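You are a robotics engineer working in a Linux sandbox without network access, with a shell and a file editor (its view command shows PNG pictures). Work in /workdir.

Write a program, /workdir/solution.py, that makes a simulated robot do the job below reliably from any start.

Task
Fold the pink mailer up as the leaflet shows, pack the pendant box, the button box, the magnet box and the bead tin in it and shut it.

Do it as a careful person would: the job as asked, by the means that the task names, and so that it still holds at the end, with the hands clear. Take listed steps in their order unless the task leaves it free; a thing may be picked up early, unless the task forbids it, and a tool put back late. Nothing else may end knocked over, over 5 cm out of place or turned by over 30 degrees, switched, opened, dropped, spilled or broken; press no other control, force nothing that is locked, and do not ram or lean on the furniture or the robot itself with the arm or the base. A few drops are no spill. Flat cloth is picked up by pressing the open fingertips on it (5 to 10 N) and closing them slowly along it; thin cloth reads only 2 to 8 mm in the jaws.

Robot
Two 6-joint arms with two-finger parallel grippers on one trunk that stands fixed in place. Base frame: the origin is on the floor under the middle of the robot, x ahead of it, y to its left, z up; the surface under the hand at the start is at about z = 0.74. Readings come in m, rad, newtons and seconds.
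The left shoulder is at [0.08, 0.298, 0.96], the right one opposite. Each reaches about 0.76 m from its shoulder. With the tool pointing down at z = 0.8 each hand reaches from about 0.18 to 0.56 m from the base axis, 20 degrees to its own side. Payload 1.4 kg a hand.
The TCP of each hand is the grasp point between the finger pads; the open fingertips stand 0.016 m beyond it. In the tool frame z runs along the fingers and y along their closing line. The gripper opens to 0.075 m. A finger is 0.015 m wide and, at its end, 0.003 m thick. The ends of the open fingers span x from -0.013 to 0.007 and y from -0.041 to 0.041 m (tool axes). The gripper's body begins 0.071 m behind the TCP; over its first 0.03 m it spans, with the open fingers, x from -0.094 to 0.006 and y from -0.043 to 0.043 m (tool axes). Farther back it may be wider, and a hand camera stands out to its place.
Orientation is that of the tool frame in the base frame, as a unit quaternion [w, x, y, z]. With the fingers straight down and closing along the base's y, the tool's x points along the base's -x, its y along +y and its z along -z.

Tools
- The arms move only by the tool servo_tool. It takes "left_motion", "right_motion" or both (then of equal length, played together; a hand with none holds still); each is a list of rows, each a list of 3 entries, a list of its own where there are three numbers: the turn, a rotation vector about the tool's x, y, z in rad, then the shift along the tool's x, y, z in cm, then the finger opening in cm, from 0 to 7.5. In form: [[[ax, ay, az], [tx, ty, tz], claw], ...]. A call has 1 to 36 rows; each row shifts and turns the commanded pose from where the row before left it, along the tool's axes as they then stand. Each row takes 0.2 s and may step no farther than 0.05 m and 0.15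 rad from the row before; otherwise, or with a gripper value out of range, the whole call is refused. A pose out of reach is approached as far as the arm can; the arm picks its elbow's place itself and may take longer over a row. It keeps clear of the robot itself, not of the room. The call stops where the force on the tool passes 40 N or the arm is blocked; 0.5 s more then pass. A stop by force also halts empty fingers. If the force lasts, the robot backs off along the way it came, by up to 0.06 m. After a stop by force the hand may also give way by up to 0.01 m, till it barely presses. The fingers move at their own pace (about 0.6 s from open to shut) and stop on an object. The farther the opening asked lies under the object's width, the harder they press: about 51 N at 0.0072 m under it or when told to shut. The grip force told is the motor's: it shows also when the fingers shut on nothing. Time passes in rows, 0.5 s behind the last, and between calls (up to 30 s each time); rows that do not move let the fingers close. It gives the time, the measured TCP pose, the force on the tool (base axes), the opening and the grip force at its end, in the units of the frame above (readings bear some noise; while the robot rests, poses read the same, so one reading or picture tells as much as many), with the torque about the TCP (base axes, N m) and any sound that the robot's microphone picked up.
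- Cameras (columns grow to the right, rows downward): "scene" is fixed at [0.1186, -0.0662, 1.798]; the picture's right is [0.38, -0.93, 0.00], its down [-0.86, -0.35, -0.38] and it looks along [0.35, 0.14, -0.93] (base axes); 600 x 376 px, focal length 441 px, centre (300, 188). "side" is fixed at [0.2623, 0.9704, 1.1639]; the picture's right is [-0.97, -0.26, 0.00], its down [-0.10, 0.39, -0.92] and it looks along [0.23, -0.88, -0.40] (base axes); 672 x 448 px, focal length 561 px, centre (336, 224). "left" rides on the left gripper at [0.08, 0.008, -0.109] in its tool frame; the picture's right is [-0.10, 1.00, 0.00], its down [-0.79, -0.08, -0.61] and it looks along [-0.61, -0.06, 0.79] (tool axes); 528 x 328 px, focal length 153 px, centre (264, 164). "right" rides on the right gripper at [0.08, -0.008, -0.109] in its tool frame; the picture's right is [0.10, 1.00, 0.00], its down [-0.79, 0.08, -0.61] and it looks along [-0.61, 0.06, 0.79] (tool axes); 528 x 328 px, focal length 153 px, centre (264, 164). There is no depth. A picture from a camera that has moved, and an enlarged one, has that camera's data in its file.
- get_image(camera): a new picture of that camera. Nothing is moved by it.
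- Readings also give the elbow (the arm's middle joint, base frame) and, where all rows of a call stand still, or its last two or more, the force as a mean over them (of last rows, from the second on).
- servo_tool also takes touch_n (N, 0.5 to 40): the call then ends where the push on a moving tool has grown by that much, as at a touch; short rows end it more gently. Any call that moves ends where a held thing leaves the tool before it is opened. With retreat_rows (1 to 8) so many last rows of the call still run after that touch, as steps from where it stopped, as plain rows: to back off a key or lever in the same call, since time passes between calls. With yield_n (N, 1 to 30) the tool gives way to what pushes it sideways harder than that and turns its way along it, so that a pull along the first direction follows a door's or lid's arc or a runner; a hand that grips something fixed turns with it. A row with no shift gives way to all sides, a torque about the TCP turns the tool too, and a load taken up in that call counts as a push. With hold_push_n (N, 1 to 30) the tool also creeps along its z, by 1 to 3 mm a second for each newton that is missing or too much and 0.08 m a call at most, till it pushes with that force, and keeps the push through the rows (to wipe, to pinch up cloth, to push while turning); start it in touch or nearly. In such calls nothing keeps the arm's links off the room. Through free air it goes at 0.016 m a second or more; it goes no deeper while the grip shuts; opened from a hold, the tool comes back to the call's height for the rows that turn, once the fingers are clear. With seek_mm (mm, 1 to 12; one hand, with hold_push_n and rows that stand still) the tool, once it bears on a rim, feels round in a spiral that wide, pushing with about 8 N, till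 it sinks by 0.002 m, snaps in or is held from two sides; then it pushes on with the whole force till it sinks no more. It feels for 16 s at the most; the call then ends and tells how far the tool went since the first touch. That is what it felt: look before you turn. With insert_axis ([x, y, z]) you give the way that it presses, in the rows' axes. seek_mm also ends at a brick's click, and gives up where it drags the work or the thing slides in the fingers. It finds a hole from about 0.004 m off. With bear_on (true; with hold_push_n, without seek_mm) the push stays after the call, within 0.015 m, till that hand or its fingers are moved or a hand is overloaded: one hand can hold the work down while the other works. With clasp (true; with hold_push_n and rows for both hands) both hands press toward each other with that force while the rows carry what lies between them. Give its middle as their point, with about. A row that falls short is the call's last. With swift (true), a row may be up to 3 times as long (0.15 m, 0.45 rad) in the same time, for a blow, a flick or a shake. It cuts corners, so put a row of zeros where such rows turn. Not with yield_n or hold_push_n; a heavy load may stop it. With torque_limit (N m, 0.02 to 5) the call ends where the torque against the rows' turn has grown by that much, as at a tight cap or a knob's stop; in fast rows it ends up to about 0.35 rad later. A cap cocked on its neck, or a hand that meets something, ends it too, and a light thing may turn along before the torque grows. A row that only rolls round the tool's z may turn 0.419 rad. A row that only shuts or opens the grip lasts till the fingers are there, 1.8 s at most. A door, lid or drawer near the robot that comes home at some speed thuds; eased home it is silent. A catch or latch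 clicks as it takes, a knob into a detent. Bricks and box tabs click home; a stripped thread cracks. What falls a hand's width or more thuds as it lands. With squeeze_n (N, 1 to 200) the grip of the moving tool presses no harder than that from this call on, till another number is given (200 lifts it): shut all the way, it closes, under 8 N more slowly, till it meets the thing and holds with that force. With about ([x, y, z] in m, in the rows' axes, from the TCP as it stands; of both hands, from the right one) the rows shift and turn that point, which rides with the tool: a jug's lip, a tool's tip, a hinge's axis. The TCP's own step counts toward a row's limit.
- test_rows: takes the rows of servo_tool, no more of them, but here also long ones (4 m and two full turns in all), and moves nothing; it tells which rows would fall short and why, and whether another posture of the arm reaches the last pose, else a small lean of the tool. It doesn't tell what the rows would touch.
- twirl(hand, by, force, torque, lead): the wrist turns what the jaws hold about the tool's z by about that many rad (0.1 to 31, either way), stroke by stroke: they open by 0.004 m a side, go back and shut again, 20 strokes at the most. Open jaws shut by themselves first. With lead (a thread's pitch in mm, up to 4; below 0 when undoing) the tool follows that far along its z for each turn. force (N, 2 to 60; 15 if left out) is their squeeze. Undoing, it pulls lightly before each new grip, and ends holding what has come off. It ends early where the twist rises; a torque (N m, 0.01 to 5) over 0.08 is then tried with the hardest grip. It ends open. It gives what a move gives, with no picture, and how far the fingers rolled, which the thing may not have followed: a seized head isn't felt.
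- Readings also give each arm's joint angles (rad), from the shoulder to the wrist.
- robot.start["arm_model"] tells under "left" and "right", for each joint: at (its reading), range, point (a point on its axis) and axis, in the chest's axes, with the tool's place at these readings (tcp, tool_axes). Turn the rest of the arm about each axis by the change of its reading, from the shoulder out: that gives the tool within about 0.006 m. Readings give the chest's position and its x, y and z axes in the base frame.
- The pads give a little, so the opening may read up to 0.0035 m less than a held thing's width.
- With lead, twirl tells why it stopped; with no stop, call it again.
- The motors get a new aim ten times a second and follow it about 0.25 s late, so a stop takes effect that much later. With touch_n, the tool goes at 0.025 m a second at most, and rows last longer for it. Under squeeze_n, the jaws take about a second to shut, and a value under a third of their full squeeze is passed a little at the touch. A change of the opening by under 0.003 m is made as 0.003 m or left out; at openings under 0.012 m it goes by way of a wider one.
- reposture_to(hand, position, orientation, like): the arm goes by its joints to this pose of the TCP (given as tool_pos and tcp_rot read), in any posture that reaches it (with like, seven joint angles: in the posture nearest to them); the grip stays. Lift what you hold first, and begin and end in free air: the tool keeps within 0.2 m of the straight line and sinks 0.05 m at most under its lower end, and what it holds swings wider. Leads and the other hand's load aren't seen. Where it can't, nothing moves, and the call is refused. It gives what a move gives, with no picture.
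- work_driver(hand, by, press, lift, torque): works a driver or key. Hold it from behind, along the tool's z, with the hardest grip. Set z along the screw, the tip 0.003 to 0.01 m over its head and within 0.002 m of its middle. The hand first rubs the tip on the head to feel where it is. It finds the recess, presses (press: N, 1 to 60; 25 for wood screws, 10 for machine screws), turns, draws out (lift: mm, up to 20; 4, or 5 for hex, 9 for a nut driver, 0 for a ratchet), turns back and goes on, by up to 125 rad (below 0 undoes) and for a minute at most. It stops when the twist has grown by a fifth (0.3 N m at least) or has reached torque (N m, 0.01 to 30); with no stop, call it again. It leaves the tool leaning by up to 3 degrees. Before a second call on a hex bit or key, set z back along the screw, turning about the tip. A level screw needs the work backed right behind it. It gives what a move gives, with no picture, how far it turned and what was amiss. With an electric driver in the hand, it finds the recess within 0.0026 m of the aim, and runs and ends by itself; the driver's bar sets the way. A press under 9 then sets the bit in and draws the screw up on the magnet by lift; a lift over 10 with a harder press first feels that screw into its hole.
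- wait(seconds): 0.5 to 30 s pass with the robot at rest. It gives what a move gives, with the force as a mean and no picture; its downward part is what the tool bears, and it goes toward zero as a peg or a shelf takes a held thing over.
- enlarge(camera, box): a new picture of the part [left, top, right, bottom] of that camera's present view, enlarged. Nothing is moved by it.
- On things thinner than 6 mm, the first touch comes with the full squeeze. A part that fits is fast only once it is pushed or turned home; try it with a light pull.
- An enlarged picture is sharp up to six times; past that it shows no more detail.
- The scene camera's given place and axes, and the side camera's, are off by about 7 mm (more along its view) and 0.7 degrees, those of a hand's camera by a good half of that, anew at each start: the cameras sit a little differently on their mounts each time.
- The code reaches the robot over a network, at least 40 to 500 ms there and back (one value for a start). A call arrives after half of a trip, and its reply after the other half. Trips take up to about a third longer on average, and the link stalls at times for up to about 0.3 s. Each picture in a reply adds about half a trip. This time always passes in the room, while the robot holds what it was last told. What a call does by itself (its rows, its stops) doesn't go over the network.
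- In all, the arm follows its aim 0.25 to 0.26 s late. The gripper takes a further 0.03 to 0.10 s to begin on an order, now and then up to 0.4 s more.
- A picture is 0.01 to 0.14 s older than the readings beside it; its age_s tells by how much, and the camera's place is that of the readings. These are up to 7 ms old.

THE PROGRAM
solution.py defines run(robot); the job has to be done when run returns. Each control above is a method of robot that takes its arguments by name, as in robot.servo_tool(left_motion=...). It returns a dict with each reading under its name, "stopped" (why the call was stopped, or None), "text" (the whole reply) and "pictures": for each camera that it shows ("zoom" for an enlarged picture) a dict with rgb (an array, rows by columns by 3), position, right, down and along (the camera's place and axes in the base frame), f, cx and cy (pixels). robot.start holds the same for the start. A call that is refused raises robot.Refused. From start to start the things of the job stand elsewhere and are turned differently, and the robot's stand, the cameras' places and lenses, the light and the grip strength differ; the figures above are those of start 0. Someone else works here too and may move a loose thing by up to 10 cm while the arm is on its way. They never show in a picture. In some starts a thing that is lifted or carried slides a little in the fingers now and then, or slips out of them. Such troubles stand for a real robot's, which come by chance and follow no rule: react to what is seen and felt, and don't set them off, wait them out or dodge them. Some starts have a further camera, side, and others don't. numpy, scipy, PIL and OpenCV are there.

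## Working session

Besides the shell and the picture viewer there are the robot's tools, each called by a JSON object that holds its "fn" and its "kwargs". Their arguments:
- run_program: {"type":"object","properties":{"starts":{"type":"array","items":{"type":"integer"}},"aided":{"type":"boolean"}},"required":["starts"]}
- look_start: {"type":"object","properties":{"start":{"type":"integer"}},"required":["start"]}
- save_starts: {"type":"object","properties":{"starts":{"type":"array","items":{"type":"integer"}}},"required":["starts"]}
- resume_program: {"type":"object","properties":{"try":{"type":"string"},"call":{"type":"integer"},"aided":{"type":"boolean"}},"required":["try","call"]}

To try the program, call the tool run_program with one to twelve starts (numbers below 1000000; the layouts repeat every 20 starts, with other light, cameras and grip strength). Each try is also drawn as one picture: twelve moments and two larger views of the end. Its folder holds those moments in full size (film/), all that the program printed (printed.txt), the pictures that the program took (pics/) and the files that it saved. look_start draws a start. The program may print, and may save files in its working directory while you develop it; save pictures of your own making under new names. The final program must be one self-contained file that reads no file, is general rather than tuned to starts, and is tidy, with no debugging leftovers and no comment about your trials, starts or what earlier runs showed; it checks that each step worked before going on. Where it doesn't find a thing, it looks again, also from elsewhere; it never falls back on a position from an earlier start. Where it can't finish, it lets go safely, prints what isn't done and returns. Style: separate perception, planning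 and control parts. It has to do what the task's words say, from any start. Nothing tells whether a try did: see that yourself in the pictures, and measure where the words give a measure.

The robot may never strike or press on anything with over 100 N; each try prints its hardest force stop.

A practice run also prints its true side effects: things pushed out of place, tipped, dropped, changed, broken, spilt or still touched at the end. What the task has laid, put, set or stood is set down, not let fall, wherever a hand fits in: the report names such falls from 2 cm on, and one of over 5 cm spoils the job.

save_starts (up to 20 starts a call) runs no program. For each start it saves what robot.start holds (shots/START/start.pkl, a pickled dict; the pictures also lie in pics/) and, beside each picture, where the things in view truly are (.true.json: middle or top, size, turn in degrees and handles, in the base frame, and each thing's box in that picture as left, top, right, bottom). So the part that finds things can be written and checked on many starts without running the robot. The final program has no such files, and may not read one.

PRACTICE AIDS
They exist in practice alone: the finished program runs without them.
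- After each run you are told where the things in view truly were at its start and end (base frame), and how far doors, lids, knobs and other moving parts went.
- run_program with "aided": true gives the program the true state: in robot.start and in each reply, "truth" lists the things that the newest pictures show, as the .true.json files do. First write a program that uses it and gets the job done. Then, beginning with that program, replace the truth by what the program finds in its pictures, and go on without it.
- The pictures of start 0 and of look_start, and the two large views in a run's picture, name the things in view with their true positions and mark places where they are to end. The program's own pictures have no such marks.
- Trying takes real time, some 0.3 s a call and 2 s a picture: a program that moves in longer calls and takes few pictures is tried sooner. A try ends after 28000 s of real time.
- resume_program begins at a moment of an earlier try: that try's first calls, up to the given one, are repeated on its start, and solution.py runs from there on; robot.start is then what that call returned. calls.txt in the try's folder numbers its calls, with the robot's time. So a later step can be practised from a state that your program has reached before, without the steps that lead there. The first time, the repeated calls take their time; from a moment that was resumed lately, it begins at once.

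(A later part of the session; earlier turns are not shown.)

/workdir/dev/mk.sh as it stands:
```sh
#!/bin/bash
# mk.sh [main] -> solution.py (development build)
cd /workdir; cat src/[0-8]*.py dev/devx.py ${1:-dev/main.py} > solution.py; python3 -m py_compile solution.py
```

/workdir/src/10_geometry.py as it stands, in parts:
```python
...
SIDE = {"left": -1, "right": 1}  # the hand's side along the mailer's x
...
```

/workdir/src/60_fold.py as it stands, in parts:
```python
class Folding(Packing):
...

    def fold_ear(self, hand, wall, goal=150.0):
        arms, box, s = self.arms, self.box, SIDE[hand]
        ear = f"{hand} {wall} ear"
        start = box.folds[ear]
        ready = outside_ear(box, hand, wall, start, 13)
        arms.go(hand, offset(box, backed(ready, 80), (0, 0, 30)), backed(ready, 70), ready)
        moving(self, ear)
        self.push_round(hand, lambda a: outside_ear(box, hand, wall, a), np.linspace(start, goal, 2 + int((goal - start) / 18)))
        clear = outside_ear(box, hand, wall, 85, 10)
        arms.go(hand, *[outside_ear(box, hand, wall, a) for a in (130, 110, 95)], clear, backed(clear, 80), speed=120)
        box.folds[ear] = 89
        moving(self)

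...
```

```bash
cd /workdir; ls pics | head -30
```

```text
m.png
m2.png
my_scene0.png
my_scenes0.png
my_scenes1.png
my_side0.png
my_sides.png
```

```bash
cd /workdir && python3 - <<'E'
import re
p='src/60_fold.py'; s=open(p).read()
s=s.replace('''    def fold_ear(self, hand, wall, goal=150.0):
        arms, box, s = self.arms, self.box, SIDE[hand]
        ear = f"{hand} {wall} ear"
''','''    def fold_ear(self, hand, wall):
        arms, box = self.arms, self.box
        ear, goal = f"{hand} {wall} ear", 156 if wall == "back" else 148
''')
open(p,'w').write(s)
E
dev/mk.sh; cat dev/stop
```

```text
end
```

{"fn": "run_program", "kwargs": {"starts": [2,3,6,10,11,16], "aided": true}}

```text
start 2: the program ran to its end; ended at 134 s after 127 calls; force stops 1, the hardest at 40 N; side effects: none; picture: runs/059_start2/film.png
truly, at the start (base frame, m): pink mailer middle [0.497, -0.066, 0.741], turned -36.0 degrees; pendant box middle [0.348, 0.298, 0.748], turned 89.0 degrees; pink mailer inside top [0.499, -0.063, 0.743], turned -36.0 degrees; button box middle [0.456, 0.28, 0.748], turned -98.0 degrees; magnet box middle [0.321, -0.323, 0.748], turned 168.0 degrees; bead tin middle [0.549, -0.307, 0.748], turned -94.0 degrees; pink mailer left inner wall middle [0.331, 0.054, 0.741], turned to 0.0 degrees (shut 90.0, open 0.0); pink mailer left wall top middle [0.364, 0.03, 0.741], turned to 0.0 degrees (shut 90.0, open 0.0); pink mailer left front ear middle [0.362, -0.077, 0.741], turned to -0.0 degrees (shut 90.0, open 0.0); pink mailer left outer wall middle [0.398, 0.006, 0.741], turned to -0.0 degrees (shut 90.0, open 0.0); pink mailer front wall middle [0.444, -0.139, 0.741], turned to -0.0 degrees (shut 90.0, open 0.0); pink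 mailer left back ear middle [0.466, 0.066, 0.741], turned to 0.0 degrees (shut 90.0, open 0.0); pink mailer right front ear middle [0.528, -0.198, 0.741], turned to -0.0 degrees (shut 90.0, open 0.0); pink mailer left lid wing middle [0.52, 0.136, 0.741], turned to 0.0 degrees (shut 90.0, open 0.0); pink mailer back wall middle [0.55, 0.007, 0.741], turned to -0.0 degrees (shut 90.0, open 0.0); pink mailer right outer wall middle [0.596, -0.138, 0.741], turned to -0.0 degrees (shut 90.0, open 0.0)
truly, at the end (base frame, m): pink mailer middle [0.345, -0.01, 0.741], turned -88.0 degrees; pendant box middle [0.447, 0.388, 0.748], turned 103.0 degrees; pink mailer inside top [0.349, -0.01, 0.743], turned -88.0 degrees; button box middle [0.34, 0.372, 0.748], turned -80.0 degrees; magnet box middle [0.44, -0.384, 0.748], turned 160.0 degrees; bead tin middle [0.335, -0.398, 0.748], turned -113.0 degrees; pink mailer left inner wall middle [0.337, 0.191, 0.757], turned to 23.2 degrees (shut 90.0, open 0.0); pink mailer left wall top middle [0.339, 0.154, 0.742], turned to 0.5 degrees (shut 90.0, open 0.0); pink mailer left outer wall middle [0.34, 0.112, 0.742], turned to 0.0 degrees (shut 90.0, open 0.0); pink mailer left back ear middle [0.429, 0.096, 0.742], turned to 0.0 degrees (shut 90.0, open 0.0); pink mailer left front ear middle [0.252, 0.089, 0.742], turned to 0.2 degrees (shut 90.0, open 0.0); pink mailer right inner wall middle [0.352, -0.215, 0.742], turned to 0.1 degrees (shut 90.0, open 0.0); pink mailer right wall top middle [0.351, -0.174, 0.742], turned to 0.3 degrees (shut 90.0, open 0.0); pink mailer left lid wing middle [0.518, 0.097, 0.742], turned to 0.1 degrees (shut 90.0, open 0.0); pink mailer right outer wall middle [0.349, -0.132, 0.742],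 turned to 0.0 degrees (shut 90.0, open 0.0); pink mailer right front ear middle [0.26, -0.116, 0.742], turned to 0.2 degrees (shut 90.0, open 0.0)
truly, parts that move: pink mailer left inner wall turns from 90 (shut) to 0 (open) degrees: 0 at the start, 0 to 48.7 on the way, 23.2 at the end; pink mailer left wall top turns from 90 (shut) to 0 (open) degrees: 0 at the start, -0.4 to 13.5 on the way, 0.5 at the end; pink mailer left front ear turns from 90 (shut) to 0 (open) degrees: -0 at the start, -0 to 0.2 on the way, 0.2 at the end; pink mailer left outer wall turns from 90 (shut) to 0 (open) degrees: -0 at the start, -0.1 to -0 on the way, 0 at the end; pink mailer front wall turns from 90 (shut) to 0 (open) degrees: -0 at the start, -0 to 0.1 on the way, 0.1 at the end; pink mailer left back ear turns from 90 (shut) to 0 (open) degrees: 0 at the start, -0.2 to 0 on the way, 0 at the end; pink mailer right front ear turns from 90 (shut) to 0 (open) degrees: -0 at the start, -0 to 0.2 on the way, 0.2 at the end; pink mailer left lid wing turns from 90 (shut) to 0 (open) degrees: 0 at the start, 0 to 0.1 on the way, 0.1 at the end

start 3: the program ran to its end; ended at 378 s after 255 calls; force stops 0; side effects: order box front is still touched; order box right front ear is still touched; order box left side is still touched; order box left inner is still touched; order box left roll is still touched; picture: runs/059_start3/film.png
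truly, at the start (base frame, m): pink mailer middle [0.353, -0.019, 0.741], turned -69.0 degrees; pendant box middle [0.447, 0.404, 0.748], turned -177.0 degrees; pink mailer inside top [0.356, -0.017, 0.743], turned -69.0 degrees; button box middle [0.418, 0.262, 0.748], turned -9.0 degrees; magnet box middle [0.533, -0.173, 0.748], turned -53.0 degrees; bead tin middle [0.32, -0.257, 0.748], turned -112.0 degrees; pink mailer left wall top middle [0.295, 0.135, 0.741], turned to 0.0 degrees (shut 90.0, open 0.0); pink mailer left outer wall middle [0.31, 0.096, 0.741], turned to -0.0 degrees (shut 90.0, open 0.0); pink mailer left inner wall middle [0.28, 0.173, 0.741], turned to 0.0 degrees (shut 90.0, open 0.0); pink mailer left back ear middle [0.399, 0.109, 0.741], turned to 0.0 degrees (shut 90.0, open 0.0); pink mailer left front ear middle [0.234, 0.047, 0.741], turned to -0.0 degrees (shut 90.0, open 0.0); pink mailer right front ear middle [0.306, -0.146, 0.741], turned to -0.0 degrees (shut 90.0, open 0.0); pink mailer right outer wall middle [0.395, -0.133, 0.741], turned to -0.0 degrees (shut 90.0, open 0.0); pink mailer front wall middle [0.269, -0.05, 0.741], turned to -0.0 degrees (shut 90.0, open 0.0); pink mailer back wall middle [0.437, 0.013, 0.741], turned to -0.0 degrees (shut 90.0, open 0.0); pink mailer right wall top middle [0.41, -0.172, 0.741], turned to 0.0 degrees (shut 90.0, open 0.0)
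truly, at the end (base frame, m): pink mailer middle [0.456, 0.001, 0.742], turned -86.0 degrees; pendant box middle [0.447, 0.404, 0.748], turned -177.0 degrees; pink mailer inside top [0.46, 0.001, 0.743], turned -86.0 degrees; button box middle [0.343, 0.381, 0.748], turned 13.0 degrees; magnet box middle [0.437, -0.382, 0.748], turned -80.0 degrees; bead tin middle [0.334, -0.381, 0.748], turned -133.0 degrees; pink mailer left outer wall middle [0.45, 0.085, 0.781], turned to 89.5 degrees (shut 90.0, open 0.0); pink mailer left inner wall middle [0.451, 0.074, 0.784], turned to 102.4 degrees (shut 90.0, open 0.0); pink mailer left back ear middle [0.486, 0.084, 0.782], turned to 89.4 degrees (shut 90.0, open 0.0); pink mailer right front ear middle [0.409, -0.105, 0.78], turned to -1.2 degrees (shut 90.0, open 0.0); pink mailer left front ear middle [0.419, 0.079, 0.781], turned to 89.4 degrees (shut 90.0, open 0.0); pink mailer left wall top middle [0.451, 0.082, 0.82], turned to 71.4 degrees (shut 90.0, open 0.0); pink mailer front wall middle [0.402, -0.003, 0.781], turned to 86.6 degrees (shut 90.0, open 0.0); pink mailer back wall middle [0.514, 0.005, 0.78], turned to 79.8 degrees (shut 90.0, open 0.0); pink mailer right outer wall middle [0.464, -0.121, 0.742], turned to 0.2 degrees (shut 90.0, open 0.0); pink mailer left lid wing middle [0.523, 0.107, 0.865], turned to 0.8 degrees (shut 90.0, open 0.0)
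truly, parts that move: pink mailer left wall top turns from 90 (shut) to 0 (open) degrees: 0 at the start, -1.2 to 72.1 on the way, 71.4 at the end; pink mailer left outer wall turns from 90 (shut) to 0 (open) degrees: -0 at the start, -0.2 to 90.3 on the way, 89.5 at the end; pink mailer left inner wall turns from 90 (shut) to 0 (open) degrees: 0 at the start, 0 to 128.8 on the way, 102.4 at the end; pink mailer left back ear turns from 90 (shut) to 0 (open) degrees: 0 at the start, -18 to 151 on the way, 89.4 at the end; pink mailer left front ear turns from 90 (shut) to 0 (open) degrees: -0 at the start, -22.5 to 157.7 on the way, 89.4 at the end; pink mailer right front ear turns from 90 (shut) to 0 (open) degrees: -0 at the start, -23.2 to 43.7 on the way, -1.2 at the end; pink mailer right outer wall turns from 90 (shut) to 0 (open) degrees: -0 at the start, -0.6 to 3.8 on the way, 0.2 at the end; pink mailer front wall turns from 90 (shut) to 0 (open) degrees: -0 at the start, -0.3 to 146.5 on the way, 86.6 at the end

start 6: the program ran to its end; ended at 529 s after 268 calls; force stops 0; side effects: order box left side is still touched; order box left inner is still touched; order box left front ear is still touched; picture: runs/059_start6/film.png
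truly, at the start (base frame, m): pink mailer middle [0.338, -0.009, 0.741], turned -88.0 degrees; pendant box middle [0.331, 0.31, 0.748], turned -82.0 degrees; pink mailer inside top [0.342, -0.008, 0.743], turned -88.0 degrees; button box middle [0.439, 0.269, 0.748], turned 50.0 degrees; magnet box middle [0.295, -0.321, 0.748], turned 90.0 degrees; bead tin middle [0.217, -0.218, 0.748], turned -86.0 degrees; pink mailer right wall top middle [0.345, -0.172, 0.741], turned to 0.0 degrees (shut 90.0, open 0.0); pink mailer right inner wall middle [0.347, -0.213, 0.741], turned to 0.0 degrees (shut 90.0, open 0.0); pink mailer left outer wall middle [0.332, 0.113, 0.741], turned to -0.0 degrees (shut 90.0, open 0.0); pink mailer left wall top middle [0.33, 0.155, 0.741], turned to 0.0 degrees (shut 90.0, open 0.0); pink mailer right outer wall middle [0.343, -0.13, 0.741], turned to -0.0 degrees (shut 90.0, open 0.0); pink mailer left front ear middle [0.245, 0.09, 0.741], turned to -0.0 degrees (shut 90.0, open 0.0); pink mailer left inner wall middle [0.329, 0.196, 0.741], turned to 0.0 degrees (shut 90.0, open 0.0); pink mailer right back ear middle [0.431, -0.107, 0.741], turned to 0.0 degrees (shut 90.0, open 0.0); pink mailer left back ear middle [0.422, 0.098, 0.741], turned to 0.0 degrees (shut 90.0, open 0.0); pink mailer right front ear middle [0.254, -0.115, 0.741], turned to -0.0 degrees (shut 90.0, open 0.0)
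truly, at the end (base frame, m): pink mailer middle [0.478, -0.007, 0.742], turned -88.0 degrees; pendant box middle [0.438, 0.381, 0.748], turned -72.0 degrees; pink mailer inside top [0.482, -0.007, 0.743], turned -88.0 degrees; button box middle [0.405, 0.48, 0.748], turned 83.0 degrees; magnet box middle [0.442, -0.381, 0.748], turned 84.0 degrees; bead tin middle [0.34, -0.398, 0.748], turned -132.0 degrees; pink mailer left inner wall middle [0.476, 0.07, 0.781], turned to 86.9 degrees (shut 90.0, open 0.0); pink mailer left outer wall middle [0.476, 0.076, 0.781], turned to 89.7 degrees (shut 90.0, open 0.0); pink mailer left wall top middle [0.476, 0.073, 0.819], turned to 93.7 degrees (shut 90.0, open 0.0); pink mailer left front ear middle [0.438, 0.054, 0.78], turned to 136.9 degrees (shut 90.0, open 0.0); pink mailer left back ear middle [0.544, 0.075, 0.781], turned to 89.2 degrees (shut 90.0, open 0.0); pink mailer right inner wall middle [0.485, -0.212, 0.743], turned to 0.5 degrees (shut 90.0, open 0.0); pink mailer right wall top middle [0.484, -0.171, 0.742], turned to 0.4 degrees (shut 90.0, open 0.0); pink mailer right outer wall middle [0.482, -0.129, 0.742], turned to 0.3 degrees (shut 90.0, open 0.0); pink mailer right back ear middle [0.564, -0.107, 0.761], turned to -3.7 degrees (shut 90.0, open 0.0); pink mailer front wall middle [0.425, -0.009, 0.78], turned to 86.7 degrees (shut 90.0, open 0.0)
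truly, parts that move: pink mailer right wall top turns from 90 (shut) to 0 (open) degrees: 0 at the start, 0 to 3.1 on the way, 0.4 at the end; pink mailer right inner wall turns from 90 (shut) to 0 (open) degrees: 0 at the start, 0 to 2.3 on the way, 0.5 at the end; pink mailer left outer wall turns from 90 (shut) to 0 (open) degrees: -0 at the start, -6.2 to 90.1 on the way, 89.7 at the end; pink mailer left wall top turns from 90 (shut) to 0 (open) degrees: 0 at the start, -0.4 to 94 on the way, 93.7 at the end; pink mailer right outer wall turns from 90 (shut) to 0 (open) degrees: -0 at the start, -0.7 to 11.5 on the way, 0.3 at the end; pink mailer left front ear turns from 90 (shut) to 0 (open) degrees: -0 at the start, -30.9 to 166.2 on the way, 136.9 at the end; pink mailer left inner wall turns from 90 (shut) to 0 (open) degrees: 0 at the start, 0 to 128.2 on the way, 86.9 at the end; pink mailer right back ear turns from 90 (shut) to 0 (open) degrees: 0 at the start, -71.8 to 42.5 on the way, -3.7 at the end

start 10: the program ran to its end; ended at 638 s after 413 calls; force stops 0; side effects: order box flap is still touched; picture: runs/059_start10/film.png
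truly, at the start (base frame, m): pink mailer middle [0.457, -0.012, 0.741], turned -69.0 degrees; pendant box middle [0.395, 0.279, 0.748], turned -52.0 degrees; pink mailer inside top [0.461, -0.011, 0.743], turned -69.0 degrees; button box middle [0.541, 0.277, 0.748], turned -139.0 degrees; magnet box middle [0.673, -0.22, 0.748], turned -70.0 degrees; bead tin middle [0.489, -0.35, 0.748], turned -11.0 degrees; pink mailer right front ear middle [0.411, -0.14, 0.741], turned to -0.0 degrees (shut 90.0, open 0.0); pink mailer front wall middle [0.373, -0.044, 0.741], turned to -0.0 degrees (shut 90.0, open 0.0); pink mailer right outer wall middle [0.5, -0.127, 0.741], turned to -0.0 degrees (shut 90.0, open 0.0); pink mailer right wall top middle [0.515, -0.166, 0.741], turned to 0.0 degrees (shut 90.0, open 0.0); pink mailer right inner wall middle [0.53, -0.204, 0.741], turned to 0.0 degrees (shut 90.0, open 0.0); pink mailer left front ear middle [0.338, 0.053, 0.741], turned to -0.0 degrees (shut 90.0, open 0.0); pink mailer right back ear middle [0.576, -0.077, 0.741], turned to 0.0 degrees (shut 90.0, open 0.0); pink mailer back wall middle [0.542, 0.019, 0.741], turned to -0.0 degrees (shut 90.0, open 0.0); pink mailer left outer wall middle [0.414, 0.102, 0.741], turned to -0.0 degrees (shut 90.0, open 0.0); pink mailer left wall top middle [0.399, 0.141, 0.741], turned to 0.0 degrees (shut 90.0, open 0.0)
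truly, at the end (base frame, m): pink mailer middle [0.411, 0.003, 0.743], turned -89.0 degrees; pendant box middle [0.406, 0.012, 0.752], turned 2.0 degrees; pink mailer inside top [0.415, 0.003, 0.744], turned -89.0 degrees; button box middle [0.406, 0.01, 0.767], turned -179.0 degrees; magnet box middle [0.411, 0.0, 0.783], turned -89.0 degrees; bead tin middle [0.411, 0.003, 0.798], turned -3.0 degrees; pink mailer tuck flap middle [0.545, 0.003, 0.937], turned to 4.8 degrees (shut 90.0, open 0.0); pink mailer left lid wing middle [0.512, 0.104, 0.859], turned to 0.7 degrees (shut 90.0, open 0.0); pink mailer lid middle [0.514, 0.003, 0.859], turned to 0.7 degrees (shut 90.0, open 0.0); pink mailer right lid wing middle [0.488, -0.068, 0.868], turned to 93.0 degrees (shut 90.0, open 0.0); pink mailer left wall top middle [0.409, 0.083, 0.82], turned to 90.4 degrees (shut 90.0, open 0.0); pink mailer left back ear middle [0.484, 0.105, 0.774], turned to -22.1 degrees (shut 90.0, open 0.0); pink mailer back wall middle [0.478, 0.004, 0.778], turned to 65.3 degrees (shut 90.0, open 0.0); pink mailer left inner wall middle [0.41, 0.079, 0.783], turned to 89.0 degrees (shut 90.0, open 0.0); pink mailer left outer wall middle [0.409, 0.086, 0.782], turned to 89.6 degrees (shut 90.0, open 0.0); pink mailer right back ear middle [0.457, -0.077, 0.785], turned to 89.3 degrees (shut 90.0, open 0.0)
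truly, parts that move: pink mailer right front ear turns from 90 (shut) to 0 (open) degrees: -0 at the start, -27.9 to 164.8 on the way, 89.5 at the end; pink mailer front wall turns from 90 (shut) to 0 (open) degrees: -0 at the start, -0 to 148.7 on the way, 90.2 at the end; pink mailer right outer wall turns from 90 (shut) to 0 (open) degrees: -0 at the start, -0.9 to 90.4 on the way, 89.6 at the end; pink mailer right wall top turns from 90 (shut) to 0 (open) degrees: 0 at the start, -0.1 to 91.1 on the way, 88.2 at the end; pink mailer right inner wall turns from 90 (shut) to 0 (open) degrees: 0 at the start, -0.1 to 137 on the way, 91.3 at the end; pink mailer left front ear turns from 90 (shut) to 0 (open) degrees: -0 at the start, -27.8 to 164.9 on the way, 89.5 at the end; pink mailer right back ear turns from 90 (shut) to 0 (open) degrees: 0 at the start, -72.5 to 90 on the way, 89.3 at the end; pink mailer back wall turns from 90 (shut) to 0 (open) degrees: -0 at the start, -0.6 to 161 on the way, 65.3 at the end

start 11: the program ran to its end; ended at 788 s after 480 calls; force stops 0; side effects: none; picture: runs/059_start11/film.png
truly, at the start (base frame, m): pink mailer middle [0.252, 0.054, 0.741], turned -68.0 degrees; pendant box middle [0.299, 0.359, 0.748], turned -22.0 degrees; pink mailer inside top [0.255, 0.056, 0.743], turned -68.0 degrees; button box middle [0.454, 0.33, 0.748], turned 1.0 degrees; magnet box middle [0.379, -0.221, 0.748], turned 41.0 degrees; bead tin middle [0.541, -0.109, 0.748], turned -10.0 degrees; pink mailer left lid wing middle [0.379, 0.213, 0.741], turned to 0.0 degrees (shut 90.0, open 0.0); pink mailer left back ear middle [0.296, 0.183, 0.741], turned to 0.0 degrees (shut 90.0, open 0.0);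 pink mailer right outer wall middle [0.297, -0.059, 0.741], turned to -0.0 degrees (shut 90.0, open 0.0); pink mailer right front ear middle [0.207, -0.074, 0.741], turned to -0.0 degrees (shut 90.0, open 0.0); pink mailer right wall top middle [0.312, -0.098, 0.741], turned to 0.0 degrees (shut 90.0, open 0.0); pink mailer left wall top middle [0.191, 0.207, 0.741], turned to 0.0 degrees (shut 90.0, open 0.0); pink mailer right back ear middle [0.372, -0.008, 0.741], turned to 0.0 degrees (shut 90.0, open 0.0); pink mailer left inner wall middle [0.176, 0.244, 0.741], turned to 0.0 degrees (shut 90.0, open 0.0); pink mailer right inner wall middle [0.327, -0.136, 0.741], turned to 0.0 degrees (shut 90.0, open 0.0); pink mailer front wall middle [0.168, 0.021, 0.741], turned to -0.0 degrees (shut 90.0, open 0.0)
truly, at the end (base frame, m): pink mailer middle [0.408, 0.006, 0.741], turned -92.0 degrees; pendant box middle [0.404, 0.013, 0.751], turned -3.0 degrees; pink mailer inside top [0.412, 0.005, 0.743], turned -92.0 degrees; button box middle [0.409, 0.015, 0.766], turned 82.0 degrees; magnet box middle [0.414, 0.009, 0.782], turned -8.0 degrees; bead tin middle [0.409, 0.004, 0.797], turned -35.0 degrees; pink mailer left wall top middle [0.412, 0.086, 0.819], turned to 89.0 degrees (shut 90.0, open 0.0); pink mailer right wall top middle [0.405, -0.075, 0.819], turned to 88.2 degrees (shut 90.0, open 0.0); pink mailer left outer wall middle [0.412, 0.089, 0.78], turned to 89.6 degrees (shut 90.0, open 0.0); pink mailer right outer wall middle [0.405, -0.078, 0.78], turned to 89.6 degrees (shut 90.0, open 0.0); pink mailer left front ear middle [0.383, 0.087, 0.779], turned to 89.4 degrees (shut 90.0, open 0.0); pink mailer right front ear middle [0.376, -0.073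, 0.779], turned to 89.4 degrees (shut 90.0, open 0.0); pink mailer left inner wall middle [0.411, 0.082, 0.781], turned to 90.5 degrees (shut 90.0, open 0.0); pink mailer right inner wall middle [0.405, -0.071, 0.781], turned to 91.2 degrees (shut 90.0, open 0.0); pink mailer left lid wing middle [0.414, 0.075, 0.789], turned to 95.0 degrees (shut 90.0, open 0.0); pink mailer right lid wing middle [0.408, -0.064, 0.789], turned to 95.0 degrees (shut 90.0, open 0.0)
truly, parts that move: pink mailer left lid wing turns from 90 (shut) to 0 (open) degrees: 0 at the start, -1.1 to 163.6 on the way, 95 at the end; pink mailer left back ear turns from 90 (shut) to 0 (open) degrees: 0 at the start, -74.5 to 1 on the way, -43.5 at the end; pink mailer right outer wall turns from 90 (shut) to 0 (open) degrees: -0 at the start, -0.6 to 90.4 on the way, 89.6 at the end; pink mailer right front ear turns from 90 (shut) to 0 (open) degrees: -0 at the start, -28.9 to 155.4 on the way, 89.4 at the end; pink mailer right wall top turns from 90 (shut) to 0 (open) degrees: 0 at the start, 0 to 91.1 on the way, 88.2 at the end; pink mailer left wall top turns from 90 (shut) to 0 (open) degrees: 0 at the start, -0.5 to 91.1 on the way, 89 at the end; pink mailer right back ear turns from 90 (shut) to 0 (open) degrees: 0 at the start, -74.5 to 41.8 on the way, -40.9 at the end; pink mailer left inner wall turns from 90 (shut) to 0 (open) degrees: 0 at the start, 0 to 137.9 on the way, 90.5 at the end

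start 16: the program ran to its end; ended at 389 s after 221 calls; force stops 1, the hardest at 40 N; side effects: order box front is still touched; order box right front ear is still touched; picture: runs/059_start16/film.png
truly, at the start (base frame, m): pink mailer middle [0.384, 0.004, 0.741], turned -94.0 degrees; pendant box middle [0.564, 0.199, 0.748], turned 64.0 degrees; pink mailer inside top [0.388, 0.003, 0.743], turned -94.0 degrees; button box middle [0.535, 0.317, 0.748], turned 130.0 degrees; magnet box middle [0.49, -0.245, 0.748], turned 169.0 degrees; bead tin middle [0.35, -0.351, 0.748], turned 58.0 degrees; pink mailer left inner wall middle [0.396, 0.208, 0.741], turned to 0.0 degrees (shut 90.0, open 0.0); pink mailer left wall top middle [0.394, 0.167, 0.741], turned to 0.0 degrees (shut 90.0, open 0.0); pink mailer right inner wall middle [0.371, -0.201, 0.741], turned to 0.0 degrees (shut 90.0, open 0.0); pink mailer left front ear middle [0.302, 0.112, 0.741], turned to -0.0 degrees (shut 90.0, open 0.0); pink mailer left outer wall middle [0.391, 0.125, 0.741], turned to -0.0 degrees (shut 90.0, open 0.0); pink mailer right wall top middle [0.374, -0.16, 0.741], turned to 0.0 degrees (shut 90.0, open 0.0)
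truly, at the end (base frame, m): pink mailer middle [0.448, -0.007, 0.742], turned -93.0 degrees; pendant box middle [0.432, 0.384, 0.748], turned 87.0 degrees; pink mailer inside top [0.452, -0.007, 0.743], turned -93.0 degrees; button box middle [0.4, 0.483, 0.748], turned 156.0 degrees; magnet box middle [0.451, -0.381, 0.748], turned 151.0 degrees; bead tin middle [0.348, -0.397, 0.748], turned 49.0 degrees; pink mailer right front ear middle [0.388, -0.107, 0.778], turned to -4.3 degrees (shut 90.0, open 0.0); pink mailer left inner wall middle [0.458, 0.194, 0.758], turned to 23.6 degrees (shut 90.0, open 0.0); pink mailer front wall middle [0.395, -0.005, 0.78], turned to 87.8 degrees (shut 90.0, open 0.0); pink mailer left wall top middle [0.456, 0.156, 0.742], turned to 1.1 degrees (shut 90.0, open 0.0); pink mailer right outer wall middle [0.442, -0.129, 0.742], turned to 0.1 degrees (shut 90.0, open 0.0); pink mailer right wall top middle [0.44, -0.171, 0.742], turned to 1.0 degrees (shut 90.0, open 0.0); pink mailer right back ear middle [0.515, -0.109, 0.775], turned to -36.6 degrees (shut 90.0, open 0.0); pink mailer left outer wall middle [0.454, 0.115, 0.742], turned to 0.1 degrees (shut 90.0, open 0.0); pink mailer back wall middle [0.506, -0.01, 0.78], turned to 79.4 degrees (shut 90.0, open 0.0); pink mailer right inner wall middle [0.438, -0.202, 0.767], turned to 41.6 degrees (shut 90.0, open 0.0)
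truly, parts that move: pink mailer left inner wall turns from 90 (shut) to 0 (open) degrees: 0 at the start, -0.1 to 54 on the way, 23.6 at the end; pink mailer left wall top turns from 90 (shut) to 0 (open) degrees: 0 at the start, -0.8 to 13.6 on the way, 1.1 at the end; pink mailer right inner wall turns from 90 (shut) to 0 (open) degrees: 0 at the start, 0 to 79.3 on the way, 41.6 at the end; pink mailer left front ear turns from 90 (shut) to 0 (open) degrees: -0 at the start, -27.8 to 159 on the way, 92.3 at the end; pink mailer left outer wall turns from 90 (shut) to 0 (open) degrees: -0 at the start, -0.9 to 3.1 on the way, 0.1 at the end; pink mailer right wall top turns from 90 (shut) to 0 (open) degrees: 0 at the start, 0 to 14.2 on the way, 1 at the end; pink mailer right outer wall turns from 90 (shut) to 0 (open) degrees: -0 at the start, -0.6 to 8.7 on the way, 0.1 at the end; pink mailer right front ear turns from 90 (shut) to 0 (open) degrees: -0 at the start, -27.9 to 44.9 on the way, -4.3 at the end
```

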